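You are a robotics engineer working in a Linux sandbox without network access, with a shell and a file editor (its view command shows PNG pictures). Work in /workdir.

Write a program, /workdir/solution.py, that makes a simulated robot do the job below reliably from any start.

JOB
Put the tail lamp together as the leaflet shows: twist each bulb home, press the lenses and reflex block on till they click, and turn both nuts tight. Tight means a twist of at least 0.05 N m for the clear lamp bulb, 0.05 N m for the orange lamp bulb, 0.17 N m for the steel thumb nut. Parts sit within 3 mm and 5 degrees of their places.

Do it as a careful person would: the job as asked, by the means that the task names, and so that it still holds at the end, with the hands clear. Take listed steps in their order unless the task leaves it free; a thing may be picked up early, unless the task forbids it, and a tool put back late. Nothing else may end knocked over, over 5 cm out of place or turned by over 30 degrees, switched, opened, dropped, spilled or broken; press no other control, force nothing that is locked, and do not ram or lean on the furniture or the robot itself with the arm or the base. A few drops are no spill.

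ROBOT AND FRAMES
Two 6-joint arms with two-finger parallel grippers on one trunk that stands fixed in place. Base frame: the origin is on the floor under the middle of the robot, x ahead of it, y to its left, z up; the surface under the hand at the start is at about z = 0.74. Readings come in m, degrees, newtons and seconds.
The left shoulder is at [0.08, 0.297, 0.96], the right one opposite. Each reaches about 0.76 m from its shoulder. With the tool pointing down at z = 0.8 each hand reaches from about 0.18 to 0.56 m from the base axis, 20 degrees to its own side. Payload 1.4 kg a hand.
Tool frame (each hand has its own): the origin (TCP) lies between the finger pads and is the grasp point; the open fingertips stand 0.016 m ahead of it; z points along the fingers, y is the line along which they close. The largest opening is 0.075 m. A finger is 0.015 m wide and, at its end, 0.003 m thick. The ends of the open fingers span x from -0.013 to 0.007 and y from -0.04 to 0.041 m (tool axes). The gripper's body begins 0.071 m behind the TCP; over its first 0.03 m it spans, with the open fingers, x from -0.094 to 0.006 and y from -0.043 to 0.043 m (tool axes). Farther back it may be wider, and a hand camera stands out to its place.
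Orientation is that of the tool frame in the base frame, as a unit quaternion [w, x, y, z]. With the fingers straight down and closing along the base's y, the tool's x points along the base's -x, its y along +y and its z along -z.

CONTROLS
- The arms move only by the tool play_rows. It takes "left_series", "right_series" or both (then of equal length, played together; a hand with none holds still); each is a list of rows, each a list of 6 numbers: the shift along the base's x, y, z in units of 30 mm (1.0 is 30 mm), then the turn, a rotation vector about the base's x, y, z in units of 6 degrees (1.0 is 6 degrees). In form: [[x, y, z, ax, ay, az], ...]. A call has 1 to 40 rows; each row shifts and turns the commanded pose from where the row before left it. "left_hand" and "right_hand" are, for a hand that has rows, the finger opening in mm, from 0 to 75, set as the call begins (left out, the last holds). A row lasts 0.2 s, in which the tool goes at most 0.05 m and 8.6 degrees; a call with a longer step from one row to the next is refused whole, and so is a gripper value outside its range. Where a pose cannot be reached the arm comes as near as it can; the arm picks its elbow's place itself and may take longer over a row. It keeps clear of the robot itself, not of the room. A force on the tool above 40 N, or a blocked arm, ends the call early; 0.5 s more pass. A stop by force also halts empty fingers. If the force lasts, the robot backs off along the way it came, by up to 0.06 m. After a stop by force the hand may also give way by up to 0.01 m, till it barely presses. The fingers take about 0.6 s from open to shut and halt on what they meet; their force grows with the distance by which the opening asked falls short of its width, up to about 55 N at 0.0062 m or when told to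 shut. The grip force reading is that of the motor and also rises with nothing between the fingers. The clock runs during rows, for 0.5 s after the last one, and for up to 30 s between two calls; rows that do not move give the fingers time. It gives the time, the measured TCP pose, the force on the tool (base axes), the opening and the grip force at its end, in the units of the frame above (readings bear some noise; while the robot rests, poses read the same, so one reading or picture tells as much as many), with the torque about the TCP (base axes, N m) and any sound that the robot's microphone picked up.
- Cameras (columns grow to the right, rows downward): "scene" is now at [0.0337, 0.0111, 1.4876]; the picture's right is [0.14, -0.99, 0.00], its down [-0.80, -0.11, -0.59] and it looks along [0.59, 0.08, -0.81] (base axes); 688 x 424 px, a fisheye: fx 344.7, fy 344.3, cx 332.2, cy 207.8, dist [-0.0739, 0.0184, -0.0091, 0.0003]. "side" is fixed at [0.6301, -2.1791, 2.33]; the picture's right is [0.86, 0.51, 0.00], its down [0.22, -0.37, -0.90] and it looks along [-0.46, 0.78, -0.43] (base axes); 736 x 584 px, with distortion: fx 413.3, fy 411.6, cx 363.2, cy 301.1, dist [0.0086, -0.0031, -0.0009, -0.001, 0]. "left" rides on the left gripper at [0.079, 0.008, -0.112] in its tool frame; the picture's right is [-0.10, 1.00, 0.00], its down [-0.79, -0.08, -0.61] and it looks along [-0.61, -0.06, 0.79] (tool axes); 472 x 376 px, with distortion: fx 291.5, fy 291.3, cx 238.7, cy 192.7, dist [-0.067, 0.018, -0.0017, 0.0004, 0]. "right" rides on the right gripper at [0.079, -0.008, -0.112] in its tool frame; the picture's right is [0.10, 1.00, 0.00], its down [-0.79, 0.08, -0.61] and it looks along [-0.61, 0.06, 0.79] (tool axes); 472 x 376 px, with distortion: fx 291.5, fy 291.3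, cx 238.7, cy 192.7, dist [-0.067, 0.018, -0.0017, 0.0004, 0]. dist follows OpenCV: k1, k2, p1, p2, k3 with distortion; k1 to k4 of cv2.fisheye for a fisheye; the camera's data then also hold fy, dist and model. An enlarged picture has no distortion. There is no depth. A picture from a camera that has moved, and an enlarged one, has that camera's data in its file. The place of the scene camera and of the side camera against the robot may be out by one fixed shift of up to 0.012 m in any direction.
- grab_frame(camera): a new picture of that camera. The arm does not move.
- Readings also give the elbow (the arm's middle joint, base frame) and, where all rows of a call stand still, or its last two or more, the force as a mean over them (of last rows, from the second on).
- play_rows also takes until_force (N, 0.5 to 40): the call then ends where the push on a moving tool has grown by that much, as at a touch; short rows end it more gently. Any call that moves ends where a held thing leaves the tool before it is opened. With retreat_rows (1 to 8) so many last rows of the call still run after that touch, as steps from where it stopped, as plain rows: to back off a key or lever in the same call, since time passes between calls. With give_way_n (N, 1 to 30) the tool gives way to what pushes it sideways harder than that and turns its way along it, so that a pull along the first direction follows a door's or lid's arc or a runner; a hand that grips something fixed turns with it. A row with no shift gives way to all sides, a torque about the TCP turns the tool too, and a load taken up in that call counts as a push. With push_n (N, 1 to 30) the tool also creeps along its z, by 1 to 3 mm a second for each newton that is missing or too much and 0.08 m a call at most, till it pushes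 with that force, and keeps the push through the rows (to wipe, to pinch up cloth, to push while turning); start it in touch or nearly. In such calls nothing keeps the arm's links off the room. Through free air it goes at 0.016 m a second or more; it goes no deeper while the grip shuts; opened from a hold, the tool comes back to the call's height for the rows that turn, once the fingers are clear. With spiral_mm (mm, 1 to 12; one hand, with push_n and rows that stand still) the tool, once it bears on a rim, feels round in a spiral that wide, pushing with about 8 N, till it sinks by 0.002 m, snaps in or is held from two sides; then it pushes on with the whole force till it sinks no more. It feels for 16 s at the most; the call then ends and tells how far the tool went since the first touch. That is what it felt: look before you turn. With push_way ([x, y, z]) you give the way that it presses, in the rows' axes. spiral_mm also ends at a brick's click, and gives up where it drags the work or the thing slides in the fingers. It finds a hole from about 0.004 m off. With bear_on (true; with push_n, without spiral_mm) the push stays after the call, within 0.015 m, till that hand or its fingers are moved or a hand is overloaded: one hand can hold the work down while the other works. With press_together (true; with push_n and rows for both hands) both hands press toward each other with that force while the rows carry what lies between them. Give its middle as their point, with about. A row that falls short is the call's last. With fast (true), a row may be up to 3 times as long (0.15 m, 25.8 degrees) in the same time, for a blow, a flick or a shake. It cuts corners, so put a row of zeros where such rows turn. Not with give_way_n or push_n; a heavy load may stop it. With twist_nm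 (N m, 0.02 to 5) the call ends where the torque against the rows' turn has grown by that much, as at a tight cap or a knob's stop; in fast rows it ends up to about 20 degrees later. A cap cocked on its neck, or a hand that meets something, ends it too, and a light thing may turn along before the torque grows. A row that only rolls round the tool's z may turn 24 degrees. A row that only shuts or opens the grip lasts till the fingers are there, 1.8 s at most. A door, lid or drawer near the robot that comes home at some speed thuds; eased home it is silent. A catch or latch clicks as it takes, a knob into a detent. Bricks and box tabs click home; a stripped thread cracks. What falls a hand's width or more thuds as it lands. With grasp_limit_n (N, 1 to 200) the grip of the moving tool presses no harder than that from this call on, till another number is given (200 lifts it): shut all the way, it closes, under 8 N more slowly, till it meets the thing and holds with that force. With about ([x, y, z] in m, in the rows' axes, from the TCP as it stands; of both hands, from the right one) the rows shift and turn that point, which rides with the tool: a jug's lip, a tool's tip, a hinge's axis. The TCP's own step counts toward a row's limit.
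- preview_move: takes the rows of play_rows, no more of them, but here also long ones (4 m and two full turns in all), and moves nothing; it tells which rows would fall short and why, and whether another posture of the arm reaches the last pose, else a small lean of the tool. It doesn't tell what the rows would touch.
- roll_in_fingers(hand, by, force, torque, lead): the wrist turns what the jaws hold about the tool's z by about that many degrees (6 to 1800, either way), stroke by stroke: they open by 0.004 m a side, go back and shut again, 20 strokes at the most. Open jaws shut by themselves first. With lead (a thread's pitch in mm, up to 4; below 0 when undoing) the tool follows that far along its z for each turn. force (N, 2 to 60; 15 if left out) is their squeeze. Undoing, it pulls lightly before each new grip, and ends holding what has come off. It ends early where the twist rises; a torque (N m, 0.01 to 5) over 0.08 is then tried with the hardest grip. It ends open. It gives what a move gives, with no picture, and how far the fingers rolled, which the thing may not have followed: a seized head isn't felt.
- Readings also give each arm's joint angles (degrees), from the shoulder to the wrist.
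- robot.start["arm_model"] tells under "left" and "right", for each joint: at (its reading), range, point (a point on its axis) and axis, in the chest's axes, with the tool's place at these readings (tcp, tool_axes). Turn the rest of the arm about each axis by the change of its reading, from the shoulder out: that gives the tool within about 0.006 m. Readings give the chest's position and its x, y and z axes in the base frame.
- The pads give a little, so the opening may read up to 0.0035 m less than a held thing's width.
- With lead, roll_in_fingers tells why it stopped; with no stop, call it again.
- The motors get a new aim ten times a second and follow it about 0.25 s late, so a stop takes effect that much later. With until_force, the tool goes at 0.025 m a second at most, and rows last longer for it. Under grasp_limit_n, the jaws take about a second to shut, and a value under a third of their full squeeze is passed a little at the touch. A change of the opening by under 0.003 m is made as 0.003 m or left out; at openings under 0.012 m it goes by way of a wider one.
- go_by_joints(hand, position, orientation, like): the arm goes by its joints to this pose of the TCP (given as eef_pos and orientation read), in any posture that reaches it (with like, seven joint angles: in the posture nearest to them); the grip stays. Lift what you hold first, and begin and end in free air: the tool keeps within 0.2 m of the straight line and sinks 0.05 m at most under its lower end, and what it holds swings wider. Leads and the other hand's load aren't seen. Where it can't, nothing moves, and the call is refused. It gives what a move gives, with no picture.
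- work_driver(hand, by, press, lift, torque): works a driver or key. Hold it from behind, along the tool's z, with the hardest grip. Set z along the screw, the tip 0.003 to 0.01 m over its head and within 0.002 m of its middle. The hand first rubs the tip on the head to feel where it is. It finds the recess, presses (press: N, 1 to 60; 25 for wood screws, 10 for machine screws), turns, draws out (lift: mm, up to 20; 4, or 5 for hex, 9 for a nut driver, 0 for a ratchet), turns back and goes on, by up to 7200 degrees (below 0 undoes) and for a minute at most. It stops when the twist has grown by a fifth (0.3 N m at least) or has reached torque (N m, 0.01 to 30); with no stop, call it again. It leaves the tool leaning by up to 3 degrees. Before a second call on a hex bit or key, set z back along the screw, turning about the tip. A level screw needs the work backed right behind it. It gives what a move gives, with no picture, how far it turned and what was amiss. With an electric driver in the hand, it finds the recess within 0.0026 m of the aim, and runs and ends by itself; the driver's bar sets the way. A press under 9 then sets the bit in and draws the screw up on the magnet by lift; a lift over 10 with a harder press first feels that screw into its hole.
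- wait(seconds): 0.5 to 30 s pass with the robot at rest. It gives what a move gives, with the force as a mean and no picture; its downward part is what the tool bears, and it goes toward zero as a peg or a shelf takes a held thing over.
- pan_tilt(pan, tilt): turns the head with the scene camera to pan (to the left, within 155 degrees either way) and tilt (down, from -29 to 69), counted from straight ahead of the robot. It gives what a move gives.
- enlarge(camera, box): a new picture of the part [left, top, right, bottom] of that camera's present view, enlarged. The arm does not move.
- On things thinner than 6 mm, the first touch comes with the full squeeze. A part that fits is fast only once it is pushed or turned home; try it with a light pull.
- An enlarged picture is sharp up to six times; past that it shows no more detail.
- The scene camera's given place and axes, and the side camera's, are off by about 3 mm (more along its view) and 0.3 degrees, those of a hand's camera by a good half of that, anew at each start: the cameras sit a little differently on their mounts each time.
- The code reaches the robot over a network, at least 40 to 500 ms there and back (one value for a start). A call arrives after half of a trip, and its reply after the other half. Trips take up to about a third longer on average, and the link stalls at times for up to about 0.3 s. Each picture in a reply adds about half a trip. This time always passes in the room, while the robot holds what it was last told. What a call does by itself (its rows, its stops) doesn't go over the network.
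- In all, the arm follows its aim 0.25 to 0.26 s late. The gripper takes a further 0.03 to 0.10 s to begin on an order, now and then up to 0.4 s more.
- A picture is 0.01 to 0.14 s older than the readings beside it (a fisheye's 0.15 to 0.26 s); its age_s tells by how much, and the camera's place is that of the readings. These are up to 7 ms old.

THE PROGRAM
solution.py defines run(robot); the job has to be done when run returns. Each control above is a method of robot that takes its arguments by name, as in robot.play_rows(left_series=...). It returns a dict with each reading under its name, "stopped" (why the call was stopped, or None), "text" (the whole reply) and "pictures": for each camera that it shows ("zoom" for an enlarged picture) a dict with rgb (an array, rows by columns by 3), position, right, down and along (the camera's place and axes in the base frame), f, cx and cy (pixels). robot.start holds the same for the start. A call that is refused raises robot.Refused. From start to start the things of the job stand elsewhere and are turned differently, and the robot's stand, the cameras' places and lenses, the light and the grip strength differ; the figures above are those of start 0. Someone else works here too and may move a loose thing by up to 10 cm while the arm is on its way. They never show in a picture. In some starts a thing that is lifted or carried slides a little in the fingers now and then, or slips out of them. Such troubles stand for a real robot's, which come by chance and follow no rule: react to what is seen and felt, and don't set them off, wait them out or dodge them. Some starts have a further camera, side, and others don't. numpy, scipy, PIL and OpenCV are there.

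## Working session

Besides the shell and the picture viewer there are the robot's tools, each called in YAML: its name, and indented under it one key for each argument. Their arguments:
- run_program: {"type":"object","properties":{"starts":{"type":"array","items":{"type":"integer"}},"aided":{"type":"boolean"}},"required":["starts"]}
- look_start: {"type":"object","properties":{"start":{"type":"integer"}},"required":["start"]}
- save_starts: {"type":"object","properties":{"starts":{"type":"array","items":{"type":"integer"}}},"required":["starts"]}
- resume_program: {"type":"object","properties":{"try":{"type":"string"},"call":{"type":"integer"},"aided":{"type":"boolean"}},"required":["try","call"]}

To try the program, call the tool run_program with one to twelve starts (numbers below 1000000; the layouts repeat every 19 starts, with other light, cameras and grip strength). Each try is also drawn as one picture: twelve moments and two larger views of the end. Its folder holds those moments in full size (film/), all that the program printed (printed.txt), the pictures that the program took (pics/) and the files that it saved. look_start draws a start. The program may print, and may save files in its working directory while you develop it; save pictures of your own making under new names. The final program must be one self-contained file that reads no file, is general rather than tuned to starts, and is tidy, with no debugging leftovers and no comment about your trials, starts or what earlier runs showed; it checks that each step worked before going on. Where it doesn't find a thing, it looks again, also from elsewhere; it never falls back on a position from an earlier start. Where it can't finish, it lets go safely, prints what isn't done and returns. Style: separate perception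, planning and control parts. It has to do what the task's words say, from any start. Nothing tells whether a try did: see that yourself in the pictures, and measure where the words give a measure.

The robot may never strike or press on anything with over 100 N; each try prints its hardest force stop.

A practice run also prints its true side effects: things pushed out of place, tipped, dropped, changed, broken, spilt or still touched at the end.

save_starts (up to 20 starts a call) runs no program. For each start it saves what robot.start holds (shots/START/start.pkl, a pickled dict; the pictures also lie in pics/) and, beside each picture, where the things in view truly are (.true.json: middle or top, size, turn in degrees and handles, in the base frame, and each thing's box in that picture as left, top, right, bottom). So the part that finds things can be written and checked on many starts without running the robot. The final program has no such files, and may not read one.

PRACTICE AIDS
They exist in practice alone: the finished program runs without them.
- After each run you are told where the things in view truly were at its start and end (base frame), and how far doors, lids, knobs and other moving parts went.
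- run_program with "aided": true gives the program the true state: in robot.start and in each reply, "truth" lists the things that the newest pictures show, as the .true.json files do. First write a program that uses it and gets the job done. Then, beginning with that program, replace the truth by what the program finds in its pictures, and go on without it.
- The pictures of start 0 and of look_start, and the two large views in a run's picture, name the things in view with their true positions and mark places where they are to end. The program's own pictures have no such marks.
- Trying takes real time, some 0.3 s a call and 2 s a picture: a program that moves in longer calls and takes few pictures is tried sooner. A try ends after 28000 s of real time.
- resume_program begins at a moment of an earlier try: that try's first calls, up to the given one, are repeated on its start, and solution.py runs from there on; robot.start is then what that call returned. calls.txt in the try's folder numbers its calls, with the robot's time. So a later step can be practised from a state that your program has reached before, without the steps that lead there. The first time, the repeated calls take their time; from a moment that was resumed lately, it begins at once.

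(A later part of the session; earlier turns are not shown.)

```bash
cd /workdir && cat src/g_plan.py
```

```text
# =============================================================================
# Planning: grasps, the way of a part to its seat, and the arm's paths
# =============================================================================

WIDEST = 0.075
GAPS = ((15 * MM, 0.0), (8 * MM, 0.8))      # how much wider than a part the fingers open, and the cost of that
SNUG_GAPS = ((5 * MM, 1.6), (3.2 * MM, 3.2))  # enough for letting go
HOP_COST, BLIND_COST = 3.0, 5.0
DROOP = 0.08        # how far a carried part may hang below its path, in parts of its radius
# Where to leave a toppled nut on its way: a hand can turn it by 80 degrees, and it falls the rest.
RIGHTING_LIES = [(tilt, range(0, 360, 30)) for tilt in (10, 90, 100)]
PLATE_SHIFTS = ((20 * MM, 0), (37 * MM, 0), (110 * MM, 22), (220 * MM, 26))      # to put it nearer, and the cost


@dataclass(eq=False)
class Grasp:
    """A way to hold a part: the tool's poses in the part's frame, all alike by the part's symmetry."""
    tools: np.ndarray
    width: float
    cost: float = 0.0
    seats: bool = True      # whether the part can be seated while so held


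def leaning(point, bearing, lean, pad=(0, 0, 0)):
    """The tool, leant from the vertical towards a bearing, with a spot of its pads at a point."""
    return pose(point, turn(EZ * bearing) @ turn(-EY * lean) @ DOWN) @ pose(np.negative(pad))


def fingertips_at(point, bearing, lean):
    """The tool with its lowest corner as high as a point and the end of its pads right above that."""
    lowest = max(9 * np.cos(lean) + x * np.sin(lean) for x in (-3, 7.5)) * MM
    return leaning(np.add(point, EZ * lowest), bearing, lean, PAD)


@functools.cache
def grasps_of(kind):
    def around(tool, cants=(0,)):
        return np.vstack([spins(kind) @ turned(tool, np.cross(tool[:3, 1], EZ) * cant * DEG) for cant in cants])

    leans = np.arange(-20, 51, 5) * DEG
    if kind == "bulb":
        lying, glass = inverse(resting(SHAPES[kind], turn(EY * BULB_TILT * DEG))), EZ * GLASS_MIDDLE * MM
        across = [Grasp(around(leaning(glass, 0, lean, PAD)), 25 * MM, seats=abs(lean) < 1)
                  for lean in np.r_[-130:-50:10, -50:51:5, 60:131:10] * DEG]
        askew = [Grasp(around(pose(glass, lying[:3, :3]) @ leaning(0, bearing * DEG, lean, PAD)), 25 * MM, 3.0, False)
                 for bearing in (-20, 20, -160, 160) for lean in leans[::2]]
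        endwise = [Grasp(around(lying @ fingertips_at(EZ * (TABLE + 3 * MM), bearing * DEG, lean)), 48 * MM, 1.5, False)
                   for bearing in (-90, 90) for lean in leans[::2]]
        return across + askew + endwise
    if kind == "reflector":
        return [Grasp(around(leaning(EZ * 18 * MM, 0, lean, PAD)), 49.5 * MM) for lean in np.arange(-35, 51, 5) * DEG]
    if kind == "nut":
        lying = inverse(resting(SHAPES[kind], turn(EY * np.pi / 2)))
        righting = [Grasp(around(leaning(EZ * height * MM, 0, lean * DEG, PAD + EZ * 4 * MM)), 21 * MM, cost, False)
                    for height, cost, some in ((10.5, 3.0, range(-135, 136, 10)), (6.0, 4.0, (-135, 145)))
                    for lean in some]
        endwise = [Grasp(around(lying @ fingertips_at(EZ * (TABLE + 2 * MM), bearing * DEG, lean)), 16 * MM, 3.0, False)
                   for bearing in (-90, 90) for lean in leans[1::2]]
        return [Grasp(around(fingertips_at(EZ * 3 * MM, 0, lean)), 21 * MM) for lean in leans] + righting + endwise
    if kind == "lens":
        return [Grasp(around(fingertips_at(np.array([-back, 0, height]) * MM, 0, lean)), 57.6 * MM, cost, not back)
                for back, height, cost in ((0, 36, 0.0), (0, 45, 0.5), (0, 51.5, 4.0), (18, 44, 1.0), (24, 48, 3.0))
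                for lean in np.r_[-20:66:5, 68] * DEG]
    if kind == "block":
        return [Grasp(around(fingertips_at(EZ * 11 * MM, bearing * DEG, lean), (0, -4, 4)), width * MM)
                for bearing, width in ((0, 57.6), (90, 23.6)) for lean in leans]
    if kind == "plate":
        return [Grasp(around(fingertips_at(np.array([BAYS[2], 0, 21]) * MM, bearing * DEG, lean)), 20.2 * MM)
                for bearing in range(0, 360, 15) for lean in leans]
    return [Grasp(around(fingertips_at(np.array([x, -side * back, 2]) * MM, side * 90 * DEG, lean)),
                  width * MM, back / 25, seats=x > 150)
            for x, width in ((161.3, 42.9), (-162.3, 40.9)) for side in (-1, 1) for back in (0, 18) for lean in leans]


def reach_cost(arm, tools, least_room=1 * DEG):
    """How awkward each pose is for an arm that comes down to it from above; infinite out of reach."""
    raised = tools.copy()
    raised[..., 2, 3] += 0.07
    joints, room = arm.solve(tools)
    room = np.minimum(room, arm.solve(raised)[1])
    slant = np.arccos(np.clip(-tools[..., 2, 2], -1, 1))
    cost = (3 * np.exp(-np.maximum(room, 0) / (4 * DEG)) + (slant / (45 * DEG)) ** 2
            + 0.3 * (joints[..., 5] / (90 * DEG)) ** 2)
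    return np.where(room > least_room, cost, np.inf)


def lies_free(bench, terrain, thing, places, level=-1):
    """For each of some poses, whether a part so placed is on the table and keeps a level of margin to all else."""
    places, edges = np.reshape(places, (-1, 4, 4)), ConvexHull(bench.table).equations
    skin = np.vstack(skin_of(thing.shape, 14))
    points = (skin @ places[:, :3, :3].transpose(0, 2, 1) + places[:, None, :3, 3]) * [1, 1, 0] + EZ * (TABLE + MM / 2)
    free = (terrain.headroom(points, level) > 0).all(1)
    free[free] = (points[free][..., :2] @ edges[:, :2].T + edges[:, 2] < -0.03).all((1, 2))
    return free


def free_places(bench, thing):
    """Poses on bare table in which a part could be put down on its way."""
    terrain, places = Terrain(bench, [thing]), []
    spots = list(itertools.product(np.arange(0.24, 0.68, 0.04), np.arange(-0.7, 0.7, 0.04), [0]))
    for tilt, headings in RIGHTING_LIES if thing.kind == "nut" and thing.frame[2, 2] < 0.9 else LIES[thing.kind][:1]:
        for rotation in turns_of(tilt, sorted({angle // 15 * 15 for angle in headings})):
            frames = np.tile(resting(thing.shape, rotation), (len(spots), 1, 1))
            frames[:, :3, 3] += spots
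            places += list(frames[lies_free(bench, terrain, thing, frames)])
    return places


@dataclass
class Hop:
    """One pick and one placement: into a seat, or (with no seat) onto the table."""
    cost: float
    thing: Thing
    arm: "Arm"
    grasp: Grasp
    take: np.ndarray        # the tool in the part's frame as it is picked up
    opening: float
    seat: Seat
    place: np.ndarray
    leave: np.ndarray       # the tool in the frame of the place


class Router:
    """Finds the cheapest chain of hops that brings a part into one of some seats, or to one of some places.

    A stop is a place of the part, a hold is an arm with a grasp. Room for the hand is looked
    at only for the stops that a cheapest chain would use."""

    def __init__(self, bench, arms, thing, shunned, seats=(), places=(), ignored=()):
        self.thing, self.terrain = thing, Terrain(bench, [thing, *ignored])
        self.holds = [(arm, grasp) for arm in arms for grasp in grasps_of(thing.kind)]
        stops = [(seat, bench.place_of(seat)) for seat in seats]
        stops += [(None, place) for place in itertools.compress(places, lies_free(bench, self.terrain, thing, places))]
        self.goals = list(range(1, len(stops) + 1))
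        stops += [(seat, bench.place_of(seat)) for seat in bench.free_holes() if thing.kind == "bulb"]
        stops += [(None, place) for place in free_places(bench, thing)]
        self.seats = [None] + [seat for seat, _ in stops]
        self.places = np.array([thing.frame] + [place for _, place in stops])
        self.costs = np.stack([self._reach(arm, grasp) for arm, grasp in self.holds], axis=1)
        self.costs[np.outer(list(map(bool, self.seats)), [not grasp.seats for _, grasp in self.holds])] = np.inf
        self.shunned, self.details = shunned, {}

    def _reach(self, arm, grasp):
        rows = np.einsum("pi,tij->ptj", self.places[:, 2, :3], grasp.tools[:, :3, :3])
        stops, ways = np.nonzero((np.abs(rows[..., 1]) < 0.2) & (rows[..., 2] < -0.35))
        costs = np.full(rows.shape[:2], np.inf)
        tools = self.places[stops] @ grasp.tools[ways]
        costs[stops, ways] = np.where(clears_table(tools, grasp.width, arm.mirror), reach_cost(arm, tools), np.inf)
        return costs.min(1) + grasp.cost

    def _examine(self, stop):
        """Replaces the hopeful costs at a stop by the true ones."""
        self.details[stop] = {}
        for index in np.flatnonzero(np.isfinite(self.costs[stop])):
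            arm, grasp = self.holds[index]
            tools = self.places[stop] @ grasp.tools
            reach = (reach_cost(arm, tools) + grasp.cost + 8 * np.abs(tools[:, 2, 1])
                     + self.terrain.blindness(tools) * (BLIND_COST if self.seats[stop] else 1.0))
            for tool in self.shunned:
                reach += 2 * (np.abs(tools - tool).max((1, 2)) < 0.25)
            ways = np.flatnonzero(np.isfinite(reach) & (np.abs(tools[:, 2, 1]) < 0.2))
            options = [(np.inf, 0, 0)]
            seated = stop in self.goals and bool(self.seats[stop])
            tools[:, 2, 3] += 2 * MM * seated
            for gap, price in SNUG_GAPS if seated else GAPS:
                opening = min(grasp.width + gap, WIDEST)
                costs = reach[ways] + price + self.terrain.crowding(tools[ways], opening, arm.mirror)
                options += zip(costs, ways, itertools.repeat(opening))
            self.costs[stop, index], *self.details[stop][index] = min(options)

    def _cheapest_chain(self):
        """Cost, stops and first hold of the cheapest chain by the costs known so far."""
        remaining = np.full(len(self.places), np.inf)
        remaining[self.goals] = 0
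        for _ in range(4):
            leaving = self.costs + remaining[:, None]
            taking = self.costs + leaving.min(0) + HOP_COST
            remaining = np.minimum(remaining, taking.min(1))
        stops = [0]
        while stops[-1] not in self.goals and np.isfinite(remaining[0]):
            stops.append(leaving[:, taking[stops[-1]].argmin()].argmin())
        return remaining[0], stops, taking[0].argmin()

    def first_hop(self, limit=np.inf):
        """The first hop of the cheapest chain, or None if none costs less than the limit."""
        while True:
            cost, self.chain, index = self._cheapest_chain()
            if cost >= limit:
                return None
            fresh = [stop for stop in self.chain if stop not in self.details]
            if not fresh:
                break
            for stop in fresh:
                self._examine(stop)
        stop, (arm, grasp) = self.chain[1], self.holds[index]
        (take, opening), (leave, _) = self.details[0][index], self.details[stop][index]
        return Hop(cost, self.thing, arm, grasp, grasp.tools[take], opening,
                   self.seats[stop], self.places[stop], grasp.tools[leave])


class Planner:
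    """Decides which thing to move next, and how."""

    def __init__(self, bench, arms):
        self.bench, self.arms = bench, arms
        self.shunned = []       # poses of the tool in which something went amiss

    def route(self, thing, limit=np.inf, **goals):
        return Router(self.bench, self.arms, thing, self.shunned, **goals).first_hop(limit)

    def next_move(self, seats):
        """A hop or a drag that leads towards filling one of these seats, or None."""
        wanted = {thing: [seat for seat in seats if (seat.kind, seat.colour) == (thing.kind, thing.colour)]
                  for thing in self.bench.parts}
        parts, move = [thing for thing in wanted if wanted[thing]], None
        for thing in parts:
            move = self.route(thing, move.cost if move else np.inf, seats=wanted[thing]) or move
        for thing in parts:
            move = move or self._make_room(thing, seats=wanted[thing]) or plan_drag(self.bench, self.arms, thing)
        return move

    def _make_room(self, thing, **goals):
        """A hop that takes another loose part out of a thing's way."""
        others = [other for other in self.bench.parts if other is not thing and other.kind != "rim"]
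        hop = self.route(thing, ignored=others, **goals)
        if hop is None:
            return None
        hand = hand_skin(hop.opening, hop.arm.mirror)[0]
        needed = np.vstack([carry(thing.frame @ hop.take, hand), carry(hop.place @ hop.leave, hand),
                            carry(hop.place, np.vstack(skin_of(thing.shape, 14)))])

        def gap(other):
            return np.linalg.norm(needed - other.middle, axis=1).min() - other.shape.radius

        for other in sorted((other for other in others if gap(other) < 10 * MM), key=gap):
            places = [place for place in free_places(self.bench, other) if gap(other.at(place)) > 45 * MM]
            if clearing := self.route(other, places=places):
                return clearing
        return None

    def _late_holds(self):
        """For each seat of the later steps: the tool's poses on the plate that clear the earlier parts, with costs."""
        model, holds = Bench(), []
        model.things = [self.bench.plate]
        for seat in model.seats:
            if seat.kind not in ("reflector", "bulb"):
                terrain, place = Terrain(model), model.place_of(seat, seat.levels.release + 2 * MM)
                grasps = [grasp for grasp in grasps_of(seat.kind) if grasp.seats]
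                tools = np.vstack([inverse(model.plate.frame) @ place @ grasp.tools for grasp in grasps])
                costs = np.hstack([grasp.cost + terrain.crowding(place @ grasp.tools, grasp.width + 4 * MM, 1)
                                   for grasp in grasps])
                holds.append((tools[np.isfinite(costs)], costs[np.isfinite(costs)]))
            model.things.append(Thing(seat.kind, SHAPES[seat.kind], model.place_of(seat, seat.levels.home)))
        return holds

    def _awkwardness(self, plates):
        """For each pose of the plate, how hard the arms find it to reach the seats of the later steps."""
        return sum(np.min([reach_cost(arm, plates[:, None] @ tools) + costs for arm in self.arms], (0, 2), initial=40)
                   for tools, costs in self._late_holds)

    def _plate_places(self):
        """The best poses for the plate close to where it was found."""
        bench, plate = self.bench, self.bench.plate
        steps = list(itertools.product(PLATE_SHIFTS, range(0, 360, 15), (0, -4, 4, -10, 10, -16, 16)))
        places = np.array([plate.frame] + [shifted(turned(plate.frame, EZ * angle * DEG), turn(EZ * way * DEG) @ EX * length)
                                           for (length, _), way, angle in steps])
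        small = [thing for thing in bench.things if thing.kind not in ("rack", "rim")]
        free = np.r_[True, lies_free(bench, Terrain(bench, small), PLATE_ROOM, places[1:], 3)]
        costs = self._awkwardness(places[free]) + np.array([0] + [step[0][1] for step in steps])[free]
        return places[free][costs < costs.min() + 1]

    def prepare(self):
        """A hop that leads towards having the bare plate a little nearer, if its seats are out of easy reach."""
        plate = self.bench.plate
        if self.bench.fitted:
            return None
        now, *better = self._awkwardness(np.array([plate.frame, *self._plate_places]))
        if now < min(better) + 8 and lies_free(self.bench, Terrain(self.bench, [plate]), plate, plate.frame, 0)[0]:
            return None
        return self.route(plate, places=self._plate_places) or self._make_room(plate, places=self._plate_places)


@dataclass
class Drag:
    """A pull with one tip of the open fingers, hooked over a part that is too far away to be gripped."""
    cost: float
    thing: Thing
    arm: "Arm"
    take: np.ndarray        # the tool in the part's frame
    spot: np.ndarray
    pull: np.ndarray


def plan_drag(bench, arms, thing):
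    """The best way to draw a part nearer. The hand is canted for it, as it reaches farthest so."""
    terrain, drags = Terrain(bench, [thing]), []
    postures = np.array(list(itertools.product((0, -8, 8), range(54, 73, 2), (-90, -70, -50, -40, 40, 50, 70, 90))))
    spots = FINGERTIP - np.outer(np.sign(postures[:, 2]), EY) * (WIDEST / 2 + 2.5 * MM)
    for arm, body in itertools.product(arms, thing.shape.solids[-2 if thing.kind == "rim" else -1:]):
        middle = np.r_[carry(thing.frame, body.middle)[:2], thing.corners[:, 2].max()]
        way = (middle - arm.kinematics.root) * [1, 1, 0]
        if np.linalg.norm(way) < 0.6 or middle[1] * arm.mirror < -0.1:
            continue
        point = middle + unit(way) * (body.extent(unit(way) @ thing.frame[:3, :3]) + 3 * MM)
        tools = np.array([leaning(point, np.arctan2(way[1], way[0]) + aside, lean)
                          @ pose(rotation=turn(EZ * roll)) @ pose(-spot)
                          for (aside, lean, roll), spot in zip(postures * DEG, spots)])
        slope = -tools[:, 2, 2] - FINGER_TAPER * np.abs(tools[:, 2, 1])
        for angle in (0, -25, 25):
            costs = reach_cost(arm, tools) - 60 * slope
            crowding = terrain.crowding(tools, WIDEST, arm.mirror)
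            for length in np.arange(15, 61, 15) * MM:
                pull = -turn(EZ * angle * DEG) @ unit(way) * length
                if not lies_free(bench, terrain, thing, shifted(thing.frame, pull), 1)[0]:
                    break
                crowding = np.maximum(crowding, terrain.crowding(pose(pull) @ tools, WIDEST, arm.mirror))
                best = (costs + crowding).argmin()
                drags.append(Drag(costs[best] + crowding[best] + 150 * pull @ unit(way), thing, arm,
                                  inverse(thing.frame) @ tools[best], spots[best], pull))
    return min((drag for drag in drags if np.isfinite(drag.cost)), key=lambda drag: drag.cost, default=None)


def plan_leave(bench, arm, places):
    """How best to leave the held part at one of some places: the part's pose there and the opening, or None."""
    terrain, options = Terrain(bench, [arm.held]), []
    frames = (np.reshape(places, (-1, 1, 4, 4)) @ spins(arm.held.kind)).reshape(-1, 4, 4)
    tools = frames @ inverse(arm.grip)
    reach = (reach_cost(arm, tools, 0.0) + 8 * np.abs(tools[:, 2, 1]) + BLIND_COST * terrain.blindness(tools)
             + 5 * np.linalg.norm(tools[:, :3, 3] - arm.tool[:3, 3], axis=1))
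    best = np.argsort(reach)[:min(np.isfinite(reach).sum(), 150)]
    if not len(best):
        return None
    tools[:, 2, 3] += 2 * MM
    for gap, price in GAPS + SNUG_GAPS:
        opening = min(arm.opening + gap, WIDEST)
        costs = reach[best] + price + np.minimum(terrain.crowding(tools[best], opening, arm.mirror), 20 + gap / MM)
        options.append((costs.min(), frames[best[costs.argmin()]], opening))
    return min(options, key=lambda option: option[0])[1:]


def plan_path(bench, arm, goal, opening):
    """Poses that lead the hand up, over everything and down to a goal, no higher and no more bowed than need be."""
    terrain, start = Terrain(bench, [arm.held]), arm.tool
    skin, clearance = laden_skin(arm, opening), 6 * MM + (DROOP * arm.held.shape.radius if arm.held else 0)
    for bow, height in itertools.product((0, 0.05, 0.1), min(start[2, 3], goal[2, 3]) + np.arange(0, 0.2, 0.012)):
        first, last = (arm.nearest_joints(shifted(end, EZ * max(height - end[2, 3], 0))) for end in (start, goal))
        rows = int(np.linalg.norm((last - first) / (np.array([4, 4, 6, 8, 8, 8]) * DEG))) + 1
        tools = np.array([arm.forward(joints) for joints in np.linspace(first, last, 4 * rows + 1)])
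        tools[:, 0, 3] -= bow * np.sin(np.linspace(0, np.pi, len(tools)))
        points = skin @ tools[:, :3, :3].transpose(0, 2, 1) + tools[:, None, :3, 3]
        free = terrain.headroom(points, -1).min() > clearance and points[..., 2].min() > TABLE + 20 * MM
        if free and (not bow or arm.solve(tools)[1].min() > 0):
            return [*straight(start, tools[0], 15 * MM), *tools[::4], *straight(tools[-1], goal, 12 * MM)]
    return None


@dataclass
class Stroke:
    """A clockwise turn of the hand about an upright axis, from one bearing to a lower one."""
    cost: float
    arm: "Arm"
    opening: float
    lean: float
    start: float
    end: float


def twisting_tool(thing, bearing, lean):
    if thing.kind == "bulb":
        return leaning(thing.position + EZ * GLASS_MIDDLE * MM, bearing, lean, PAD)
    return fingertips_at(thing.position + EZ * 3 * MM, bearing, lean)


def plan_stroke(bench, arms, seat, opening, wanted):
    """The best stroke for twisting the part in a seat home; it need not be longer than wanted."""
    terrain, step = Terrain(bench, [seat.thing]), 4 * DEG
    thing = seat.thing.at(bench.place_of(seat, seat.levels.home))
    bearings, strokes = np.arange(-np.pi, np.pi, step), []
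    for arm, lean in itertools.product(arms, np.arange(0, 46, 5) * DEG):
        tools = np.array([twisting_tool(thing, bearing, lean) for bearing in bearings])
        reach = reach_cost(arm, tools)
        tools[:, 2, 3] += 3 * MM
        costs = reach + terrain.crowding(tools, opening, arm.mirror)
        for count in range(6, int(wanted / step) + 2):
            worst = ndimage.maximum_filter1d(costs, count, mode="constant", cval=np.inf, origin=-(count // 2))
            first = worst.argmin()
            cost = worst[first] + 3 * wanted / ((count - 1) * step) + abs(lean - 14 * DEG)
            strokes.append(Stroke(cost, arm, opening, lean, bearings[first] + (count - 1) * step, bearings[first]))
    return min((stroke for stroke in strokes if np.isfinite(stroke.cost)), key=lambda s: s.cost, default=None)


def plan_press(bench, arms, thing, point):
    """The arm and pose for pressing down on a point of a part with shut fingers."""
    terrain, options = Terrain(bench, [thing]), []
    tools = np.array([leaning(point, bearing * DEG, lean * DEG, FINGERTIP)
                      for bearing in range(-120, 121, 10) for lean in range(5, 46, 5)])
    for arm in arms:
        lever = np.linalg.norm((tools[:, :3, :3] @ [0.044, 0, 0.25])[:, :2], axis=1)
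        costs = reach_cost(arm, tools) + terrain.crowding(tools, 0.0, arm.mirror) + 20 * lever
        options.append((costs.min(), arm, tools[costs.argmin()]))
    cost, arm, tool = min(options, key=lambda option: option[0])
    return (arm, tool) if np.isfinite(cost) else None
```

```bash
cd /workdir && cat src/f_bench.py src/k_job.py
```

```text
# =============================================================================
# Planning: what is where, and what goes where
# =============================================================================


@dataclass(frozen=True)
class Levels:
    """Heights of a part's foot on its way into a seat."""
    entry: float        # where it is lined up, above all that stands around
    mouths: tuple       # where it can catch
    release: float      # where the hand lets go
    rest: float         # where it then lies
    home: float         # where it is once it is fast

    @staticmethod
    def of(entry, mouths, release, rest, home):
        return Levels(entry * MM, tuple(mouth * MM for mouth in mouths), release * MM, rest * MM, home * MM)


LEVELS = {"reflector": Levels.of(56, [SOCKET_TOP + 1.5], *[REFLECTOR_FOOT] * 3),
          "bulb": Levels.of(56, [SOCKET_TOP], BULB_FOOT, BULB_FOOT, BULB_FOOT - 2),
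          "lens": Levels.of(80, [REFLECTOR_FOOT + 23, BOSS_TOP + 0.5], PLATE_TOP + 1.2, PLATE_TOP + 1.5, PLATE_TOP),
          "block": Levels.of(80, [BOSS_TOP + 0.5], PLATE_TOP + 1.2, PLATE_TOP + 1.5, PLATE_TOP),
          "rim": Levels.of(105, [PLATE_TOP + 58], PLATE_TOP + 29, PLATE_TOP, PLATE_TOP),
          "nut": Levels.of(60, [STUD_TOP + 1.3], STUD_TOP - 6, STUD_TOP - 6, PLATE_TOP + RIM_TOP + 0.5)}


@dataclass(eq=False)
class Seat:
    """A part's place on the plate or in the rack."""
    name: str
    kind: str
    colour: str
    x: float
    levels: Levels
    base: str = "plate"
    thing: Thing = None
    fast: bool = False
    clicked: bool = False
    failures: int = 0       # how often its part would not go home


def lamp_steps():
    """The leaflet's steps in their order; the seats of one step may be filled in any order."""
    def seats(kind, places):
        return [Seat(f"{name} {kind}", kind, colour, x * MM, LEVELS[kind]) for name, x, colour in places]

    def bays(*colours):
        return [place for place in zip(("STOP", "TURN", "BACK", "TAIL"), BAYS, colours) if place[2]]

    return [seats("reflector", bays(*["grey"] * 4)),
            seats("bulb", bays(None, "orange", None, None)),
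            seats("bulb", bays("clear", None, "clear", "clear")),
            seats("lens", bays(None, "orange", "clear", None)),     # inner ones first, for the fingers' sake
            seats("lens", bays("red", None, None, "red")),
            seats("block", [("reflex", BLOCK_BAY, "red")]),
            seats("rim", [("lamp", 0, "grey")]),
            seats("nut", zip(("left", "right"), STUDS, ["grey"] * 2))]


def rack_seats():
    levels = Levels.of(35, [RACK_TOP], *[RACK_FLOOR] * 3)
    return [Seat("rack's hole", "bulb", "any", x * MM, levels, "rack") for x in RACK_HOLES]


class Bench:
    """All that is known about the table and the things on it."""

    def __init__(self):
        self.things = []
        self.table = self.leaflet = None        # outlines on the table's plane
        self.hazards = []                       # spots around which something may stand unseen
        self.steps = lamp_steps()

    @property
    def seats(self):
        return [seat for step in self.steps for seat in step]

    def first(self, kind):
        return next((thing for thing in self.things if thing.kind == kind), None)

    @property
    def plate(self):
        return self.first("plate")

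    @property
    def fitted(self):
        return [seat.thing for seat in self.seats if seat.thing]

    @property
    def lamp(self):
        return [self.plate] + self.fitted if self.plate else []

    @property
    def loose(self):
        return [thing for thing in self.things if thing not in self.lamp]

    @property
    def parts(self):
        """The parts that are still to be fitted."""
        return [thing for thing in self.loose if thing.kind != "rack"]

    @property
    def groups(self):
        """The things, gathered into those that move together."""
        return [self.lamp] * bool(self.plate) + [[thing] for thing in self.loose]

    def whole(self, thing):
        """A thing with all that is fitted to it."""
        return self.lamp if thing is self.plate else [thing]

    def missing(self):
        wanted = list(INVENTORY)
        for thing in self.things:
            wanted.remove((thing.kind, thing.colour))
        return wanted

    def place_of(self, seat, height=None):
        """The pose of a part in a seat, by default at the height at which it is let go."""
        return self.first(seat.base).frame @ pose((seat.x, 0, seat.levels.release if height is None else height))

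    def free_holes(self):
        return [seat for seat in rack_seats() if self.first("rack")
                and all(np.linalg.norm(thing.position - self.place_of(seat)[:3, 3]) > 12 * MM for thing in self.things)]

    def unseat(self, thing):
        for seat in self.seats:
            if seat.thing is thing:
                seat.thing, seat.fast, seat.clicked, seat.failures = None, False, False, 0

    def forget(self, thing):
        self.unseat(thing)
        self.things.remove(thing)
        self.hazards.append(thing.middle)


class Terrain:
    """How high things stand on each square millimetre, drawn with several margins around them."""

    LOW, SIZE = np.array([-0.45, -1.0]), np.array([1550, 2000])
    MARGINS = (0, 2, 4, 7, 11)

    def __init__(self, bench, without=()):
        blocks = [] if bench.leaflet is None else [(240, bench.leaflet)]
        for thing in [CHEST, *bench.things, *(HAZARD.at(pose((*spot[:2], TABLE))) for spot in bench.hazards)]:
            if thing not in without:
                bodies = [carry(thing.frame, solid.corners) for solid in thing.shape.solids]
                blocks += [((corners[:, 2].max() - TABLE) / MM, corners[:, :2]) for corners in bodies]
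        self.heights = np.zeros((len(self.MARGINS), *self.SIZE), np.uint8)
        for top, corners in sorted(blocks, key=lambda block: block[0]):
            outline = cv2.convexHull(np.round((corners - self.LOW)[:, ::-1] / MM * 16).astype(np.int32))
            for layer, margin in zip(self.heights, self.MARGINS):
                cv2.fillConvexPoly(layer, outline, round(top + margin), shift=4)
                if margin:
                    cv2.polylines(layer, [outline], True, round(top + margin), 2 * margin, shift=4)

    def headroom(self, points, levels):
        """How far each point lies above the things, with the margin of its level."""
        cells = np.clip(((points[..., :2] - self.LOW) / MM + 0.5).astype(np.int32), 0, self.SIZE - 1)
        return points[..., 2] - TABLE - self.heights[levels, cells[..., 0], cells[..., 1]] * MM

    def crowding(self, tools, opening, mirror):
        """For each pose of the hand: 0 where it has plenty of room, up to infinity where it touches."""
        skin, levels = hand_skin(opening, mirror)
        points = skin @ tools[:, :3, :3].transpose(0, 2, 1) + tools[:, None, :3, 3]
        cost = np.where(clears_table(tools, opening, mirror), 100 * depth_in_chest(points - CHEST_MARGIN), np.inf)
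        for extra, price in enumerate((np.inf, 1.5, 0.7)):
            cost[(self.headroom(points, levels + extra) < 0).any(1)] += price
        return cost

    def blindness(self, tools):
        """For each pose of the hand, how badly its camera sees the fingertips: hidden, level or from behind the chest."""
        sight = np.linspace([64, 0, -86], [21, 0, -14], 12) * MM @ tools[:, :3, :3].transpose(0, 2, 1)
        hidden = (self.headroom(sight + tools[:, None, :3, 3], 2) < 0).any(1)
        behind = ramp(sight[:, 0, 0] + tools[:, 0, 3], 0.19, 0.15)
        return np.maximum(hidden, 0.3 * ramp(sight[:, 0, 2], 25 * MM, 8 * MM)) + 4 * behind


@functools.cache
def skin_of(shape, *spacings):
    """Points on each solid of a shape; the last spacing holds for all further solids."""
    return [solid.surface(spacings[min(index, len(spacings) - 1)] * MM) for index, solid in enumerate(shape.solids)]


def hand_skin(opening, mirror):
    """Points on the hand in tool axes, and the level of margin that each needs."""
    groups = [(points + EY * side * opening / 2, int(index > 1)) for side in (-1, 1)
              for index, points in enumerate(skin_of(FINGERS[side], 4, 5, 9, 14))]
    groups += [(points, 2) for points in skin_of(PALM, 22, 40) + skin_of(BOOMS[mirror], 12, 9)]
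    return (np.vstack([points for points, _ in groups]),
            np.concatenate([np.full(len(points), level) for points, level in groups]))


def laden_skin(arm, opening):
    """Points on a hand and on what it holds, in tool axes."""
    load = [carry(arm.grip, points) for points in skin_of(arm.held.shape, 14)] if arm.held else []
    return np.vstack([hand_skin(opening, arm.mirror)[0], *load])


def depth_in_chest(points):
    """How far some points have to move forward to be clear of the shelf that bears the arms."""
    x, y, z = np.moveaxis(points, -1, 0)
    return np.clip(np.min([0.172 - x, 0.45 - np.abs(y), 2 * (0.885 - z), 2 * (z - 0.78)], axis=0).max(-1), 0, 0.03)


def clears_table(tools, opening, mirror):
    """For each pose of the hand, whether all of it keeps its margin above the table."""
    skin, levels = hand_skin(opening, mirror)
    outer = ConvexHull(skin).vertices
    return (tools[:, 2, :3] @ skin[outer].T + tools[:, 2, 3:] > TABLE + (1 + 2.5 * levels[outer]) * MM).all(1)
# =============================================================================
# The job
# =============================================================================

PATIENCE = 30       # attempts in a row that make no further part fast, before giving up
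# For parts that are twisted: the opening between strokes, the stroke wanted, and the most that they may need.
TWISTS = {"bulb": (34 * MM, 110 * DEG, 300 * DEG), "nut": (30 * MM, 200 * DEG, 4000 * DEG)}

CLICK_FORCES, NUDGE_FORCES = (15, 22, 28, 34), (10,)
NUDGE_SPOTS = {"reflector": (24, 0), "rim": (165, 20)}      # for parts that only lie in their seats


class Fitter:
    """Works through the leaflet's steps."""

    def __init__(self, robot):
        self.link, self.bench = Link(robot), Bench()
        self.overseer = Overseer(self.link, self.bench)
        self.hands = [Hand(self.link, self.bench, side) for side in SIDES]
        self.arms = [hand.arm for hand in self.hands]
        self.uncalibrated, self.troubled = list(self.hands), []
        self.planner = Planner(self.bench, self.arms)

    def undone(self):
        return [seat for seat in self.bench.seats if not seat.fast]

    def work(self):
        fewest, idle = len(self.undone()), 0
        while self.undone() and idle < PATIENCE:
            self.attempt(self.advance)
            if self.link.has_heard("pop"):      # a catch has let go, and it could be any of them
                for seat in self.bench.seats:
                    seat.fast &= not seat.clicked and seat.kind != "nut"
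            idle = 0 if len(self.undone()) < fewest else idle + 1
            fewest = min(fewest, len(self.undone()))

    def leave(self):
        """Lets go of everything and takes the hands clear."""
        for hand in self.troubled:
            self.attempt(hand.withdraw)
        for hand in self.hands:
            self.attempt(hand.park)

    def attempt(self, action):
        try:
            action()
        except Mishap as mishap:
            print(f"Mishap: {mishap}.")
            self.troubled = [hand for hand in self.hands if not hand.parked]

    def advance(self):
        """Does the next thing that there is to do."""
        step = next(step for step in self.bench.steps if self.undone()[0] in step)
        filled = [seat for seat in step if seat.thing and not seat.fast]
        if self.troubled:
            self.troubled.pop().withdraw()
        elif not self.bench.plate:
            self.park()
            self.overseer.look_anew()
            if not self.bench.plate:
                raise Mishap("the back plate is not to be seen")
        elif self.uncalibrated:
            self.hand_of(self.uncalibrated[-1].arm).calibrate()
            self.uncalibrated.pop()
        elif filled and filled[0].failures > 1:
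            self.reseat(filled[0])
        elif filled:
            self.fasten(filled[0])
        else:
            self.fetch([seat for seat in step if not seat.thing])

    def park(self):
        for hand in self.hands:
            hand.park()

    def hand_of(self, arm):
        """The hand of an arm, with the other one out of its way."""
        hand, other = sorted(self.hands, key=lambda hand: hand.arm is not arm)
        other.park()
        return hand

    def fetch(self, seats):
        """Makes one move towards filling one of these seats."""
        self.park()
        self.overseer.take_stock()
        move = self.planner.prepare() or self.planner.next_move(seats)
        if move is None:
            self.overseer.look_anew()
            raise Mishap(f"no part for the {seats[0].name} is in sight and in reach")
        if isinstance(move, Drag):
            self.hand_of(move.arm).drag(move)
        else:
            self.make_hop(move)

    def make_hop(self, hop):
        hand = self.hand_of(hop.arm)
        self.planner.shunned.append(hop.thing.frame @ hop.take)
        hand.pick(hop)
        self.planner.shunned[-1] = hop.place @ hop.leave
        if hop.seat is None:
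            hand.put_down([hop.place])
        else:
            hand.insert(hop.seat)
        if hop.seat in self.bench.seats:
            hop.seat.thing = hop.thing
            hand.check_seated(hop.seat, hop.seat.levels.rest)
            hop.seat.fast = hop.seat.kind in NUDGE_SPOTS
        self.planner.shunned.pop()

    def reseat(self, seat):
        """Takes a part that will not go home and seats it anew; if it cannot be taken, it is sought elsewhere."""
        seat.failures += 1
        if hop := seat.failures < 5 and self.planner.route(seat.thing, seats=[seat]):
            self.make_hop(hop)
        else:
            self.bench.forget(seat.thing)

    def fasten(self, seat):
        if seat.kind in TWISTS:
            self.twist_home(seat)
        elif seat.kind in NUDGE_SPOTS:
            self.nudge_home(seat)
        else:
            self.press_home(seat)
        seat.fast, seat.failures = True, 0

    def twist_home(self, seat):
        opening, wanted, most = TWISTS[seat.kind]
        stroke = plan_stroke(self.bench, self.arms, seat, opening, wanted)
        if stroke is None:
            raise Mishap(f"there is no room to turn the {seat.name}")
        hand = self.hand_of(stroke.arm)
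        if not hand.twist(seat, stroke, most):
            seat.failures += 1
            raise Mishap(f"the {seat.name} does not get tight")
        hand.check_seated(seat, seat.levels.home)

    def press(self, seat, spot, forces):
        """Presses on a spot of a seated part's top; gives the hand that did it."""
        thing = seat.thing
        point = carry(thing.frame, np.r_[np.multiply(spot, MM), thing.shape.corners[:, 2].max()])
        plan = plan_press(self.bench, self.arms, thing, point)
        if plan is None:
            raise Mishap(f"there is no room to press the {seat.name}")
        hand = self.hand_of(plan[0])
        seat.clicked |= hand.press(plan[1], forces)
        return hand

    def press_home(self, seat):
        self.press(seat, (0, 0), CLICK_FORCES)
        if not seat.clicked:
            seat.failures += 1
            raise Mishap(f"the {seat.name} does not click")
        seat.thing.frame = self.bench.place_of(seat, seat.levels.home)

    def nudge_home(self, seat):
        for side in (-1, 1):
            hand = self.press(seat, np.multiply(NUDGE_SPOTS[seat.kind], side), NUDGE_FORCES)
        seat.failures += 1
        hand.check_seated(seat, seat.levels.home)


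def run(robot):
    fitter = Fitter(robot)
    fitter.work()
    fitter.leave()
    undone = ", ".join(seat.name for seat in fitter.undone())
    print(f"Not done: {undone}." if undone else "The tail lamp is put together.")
```

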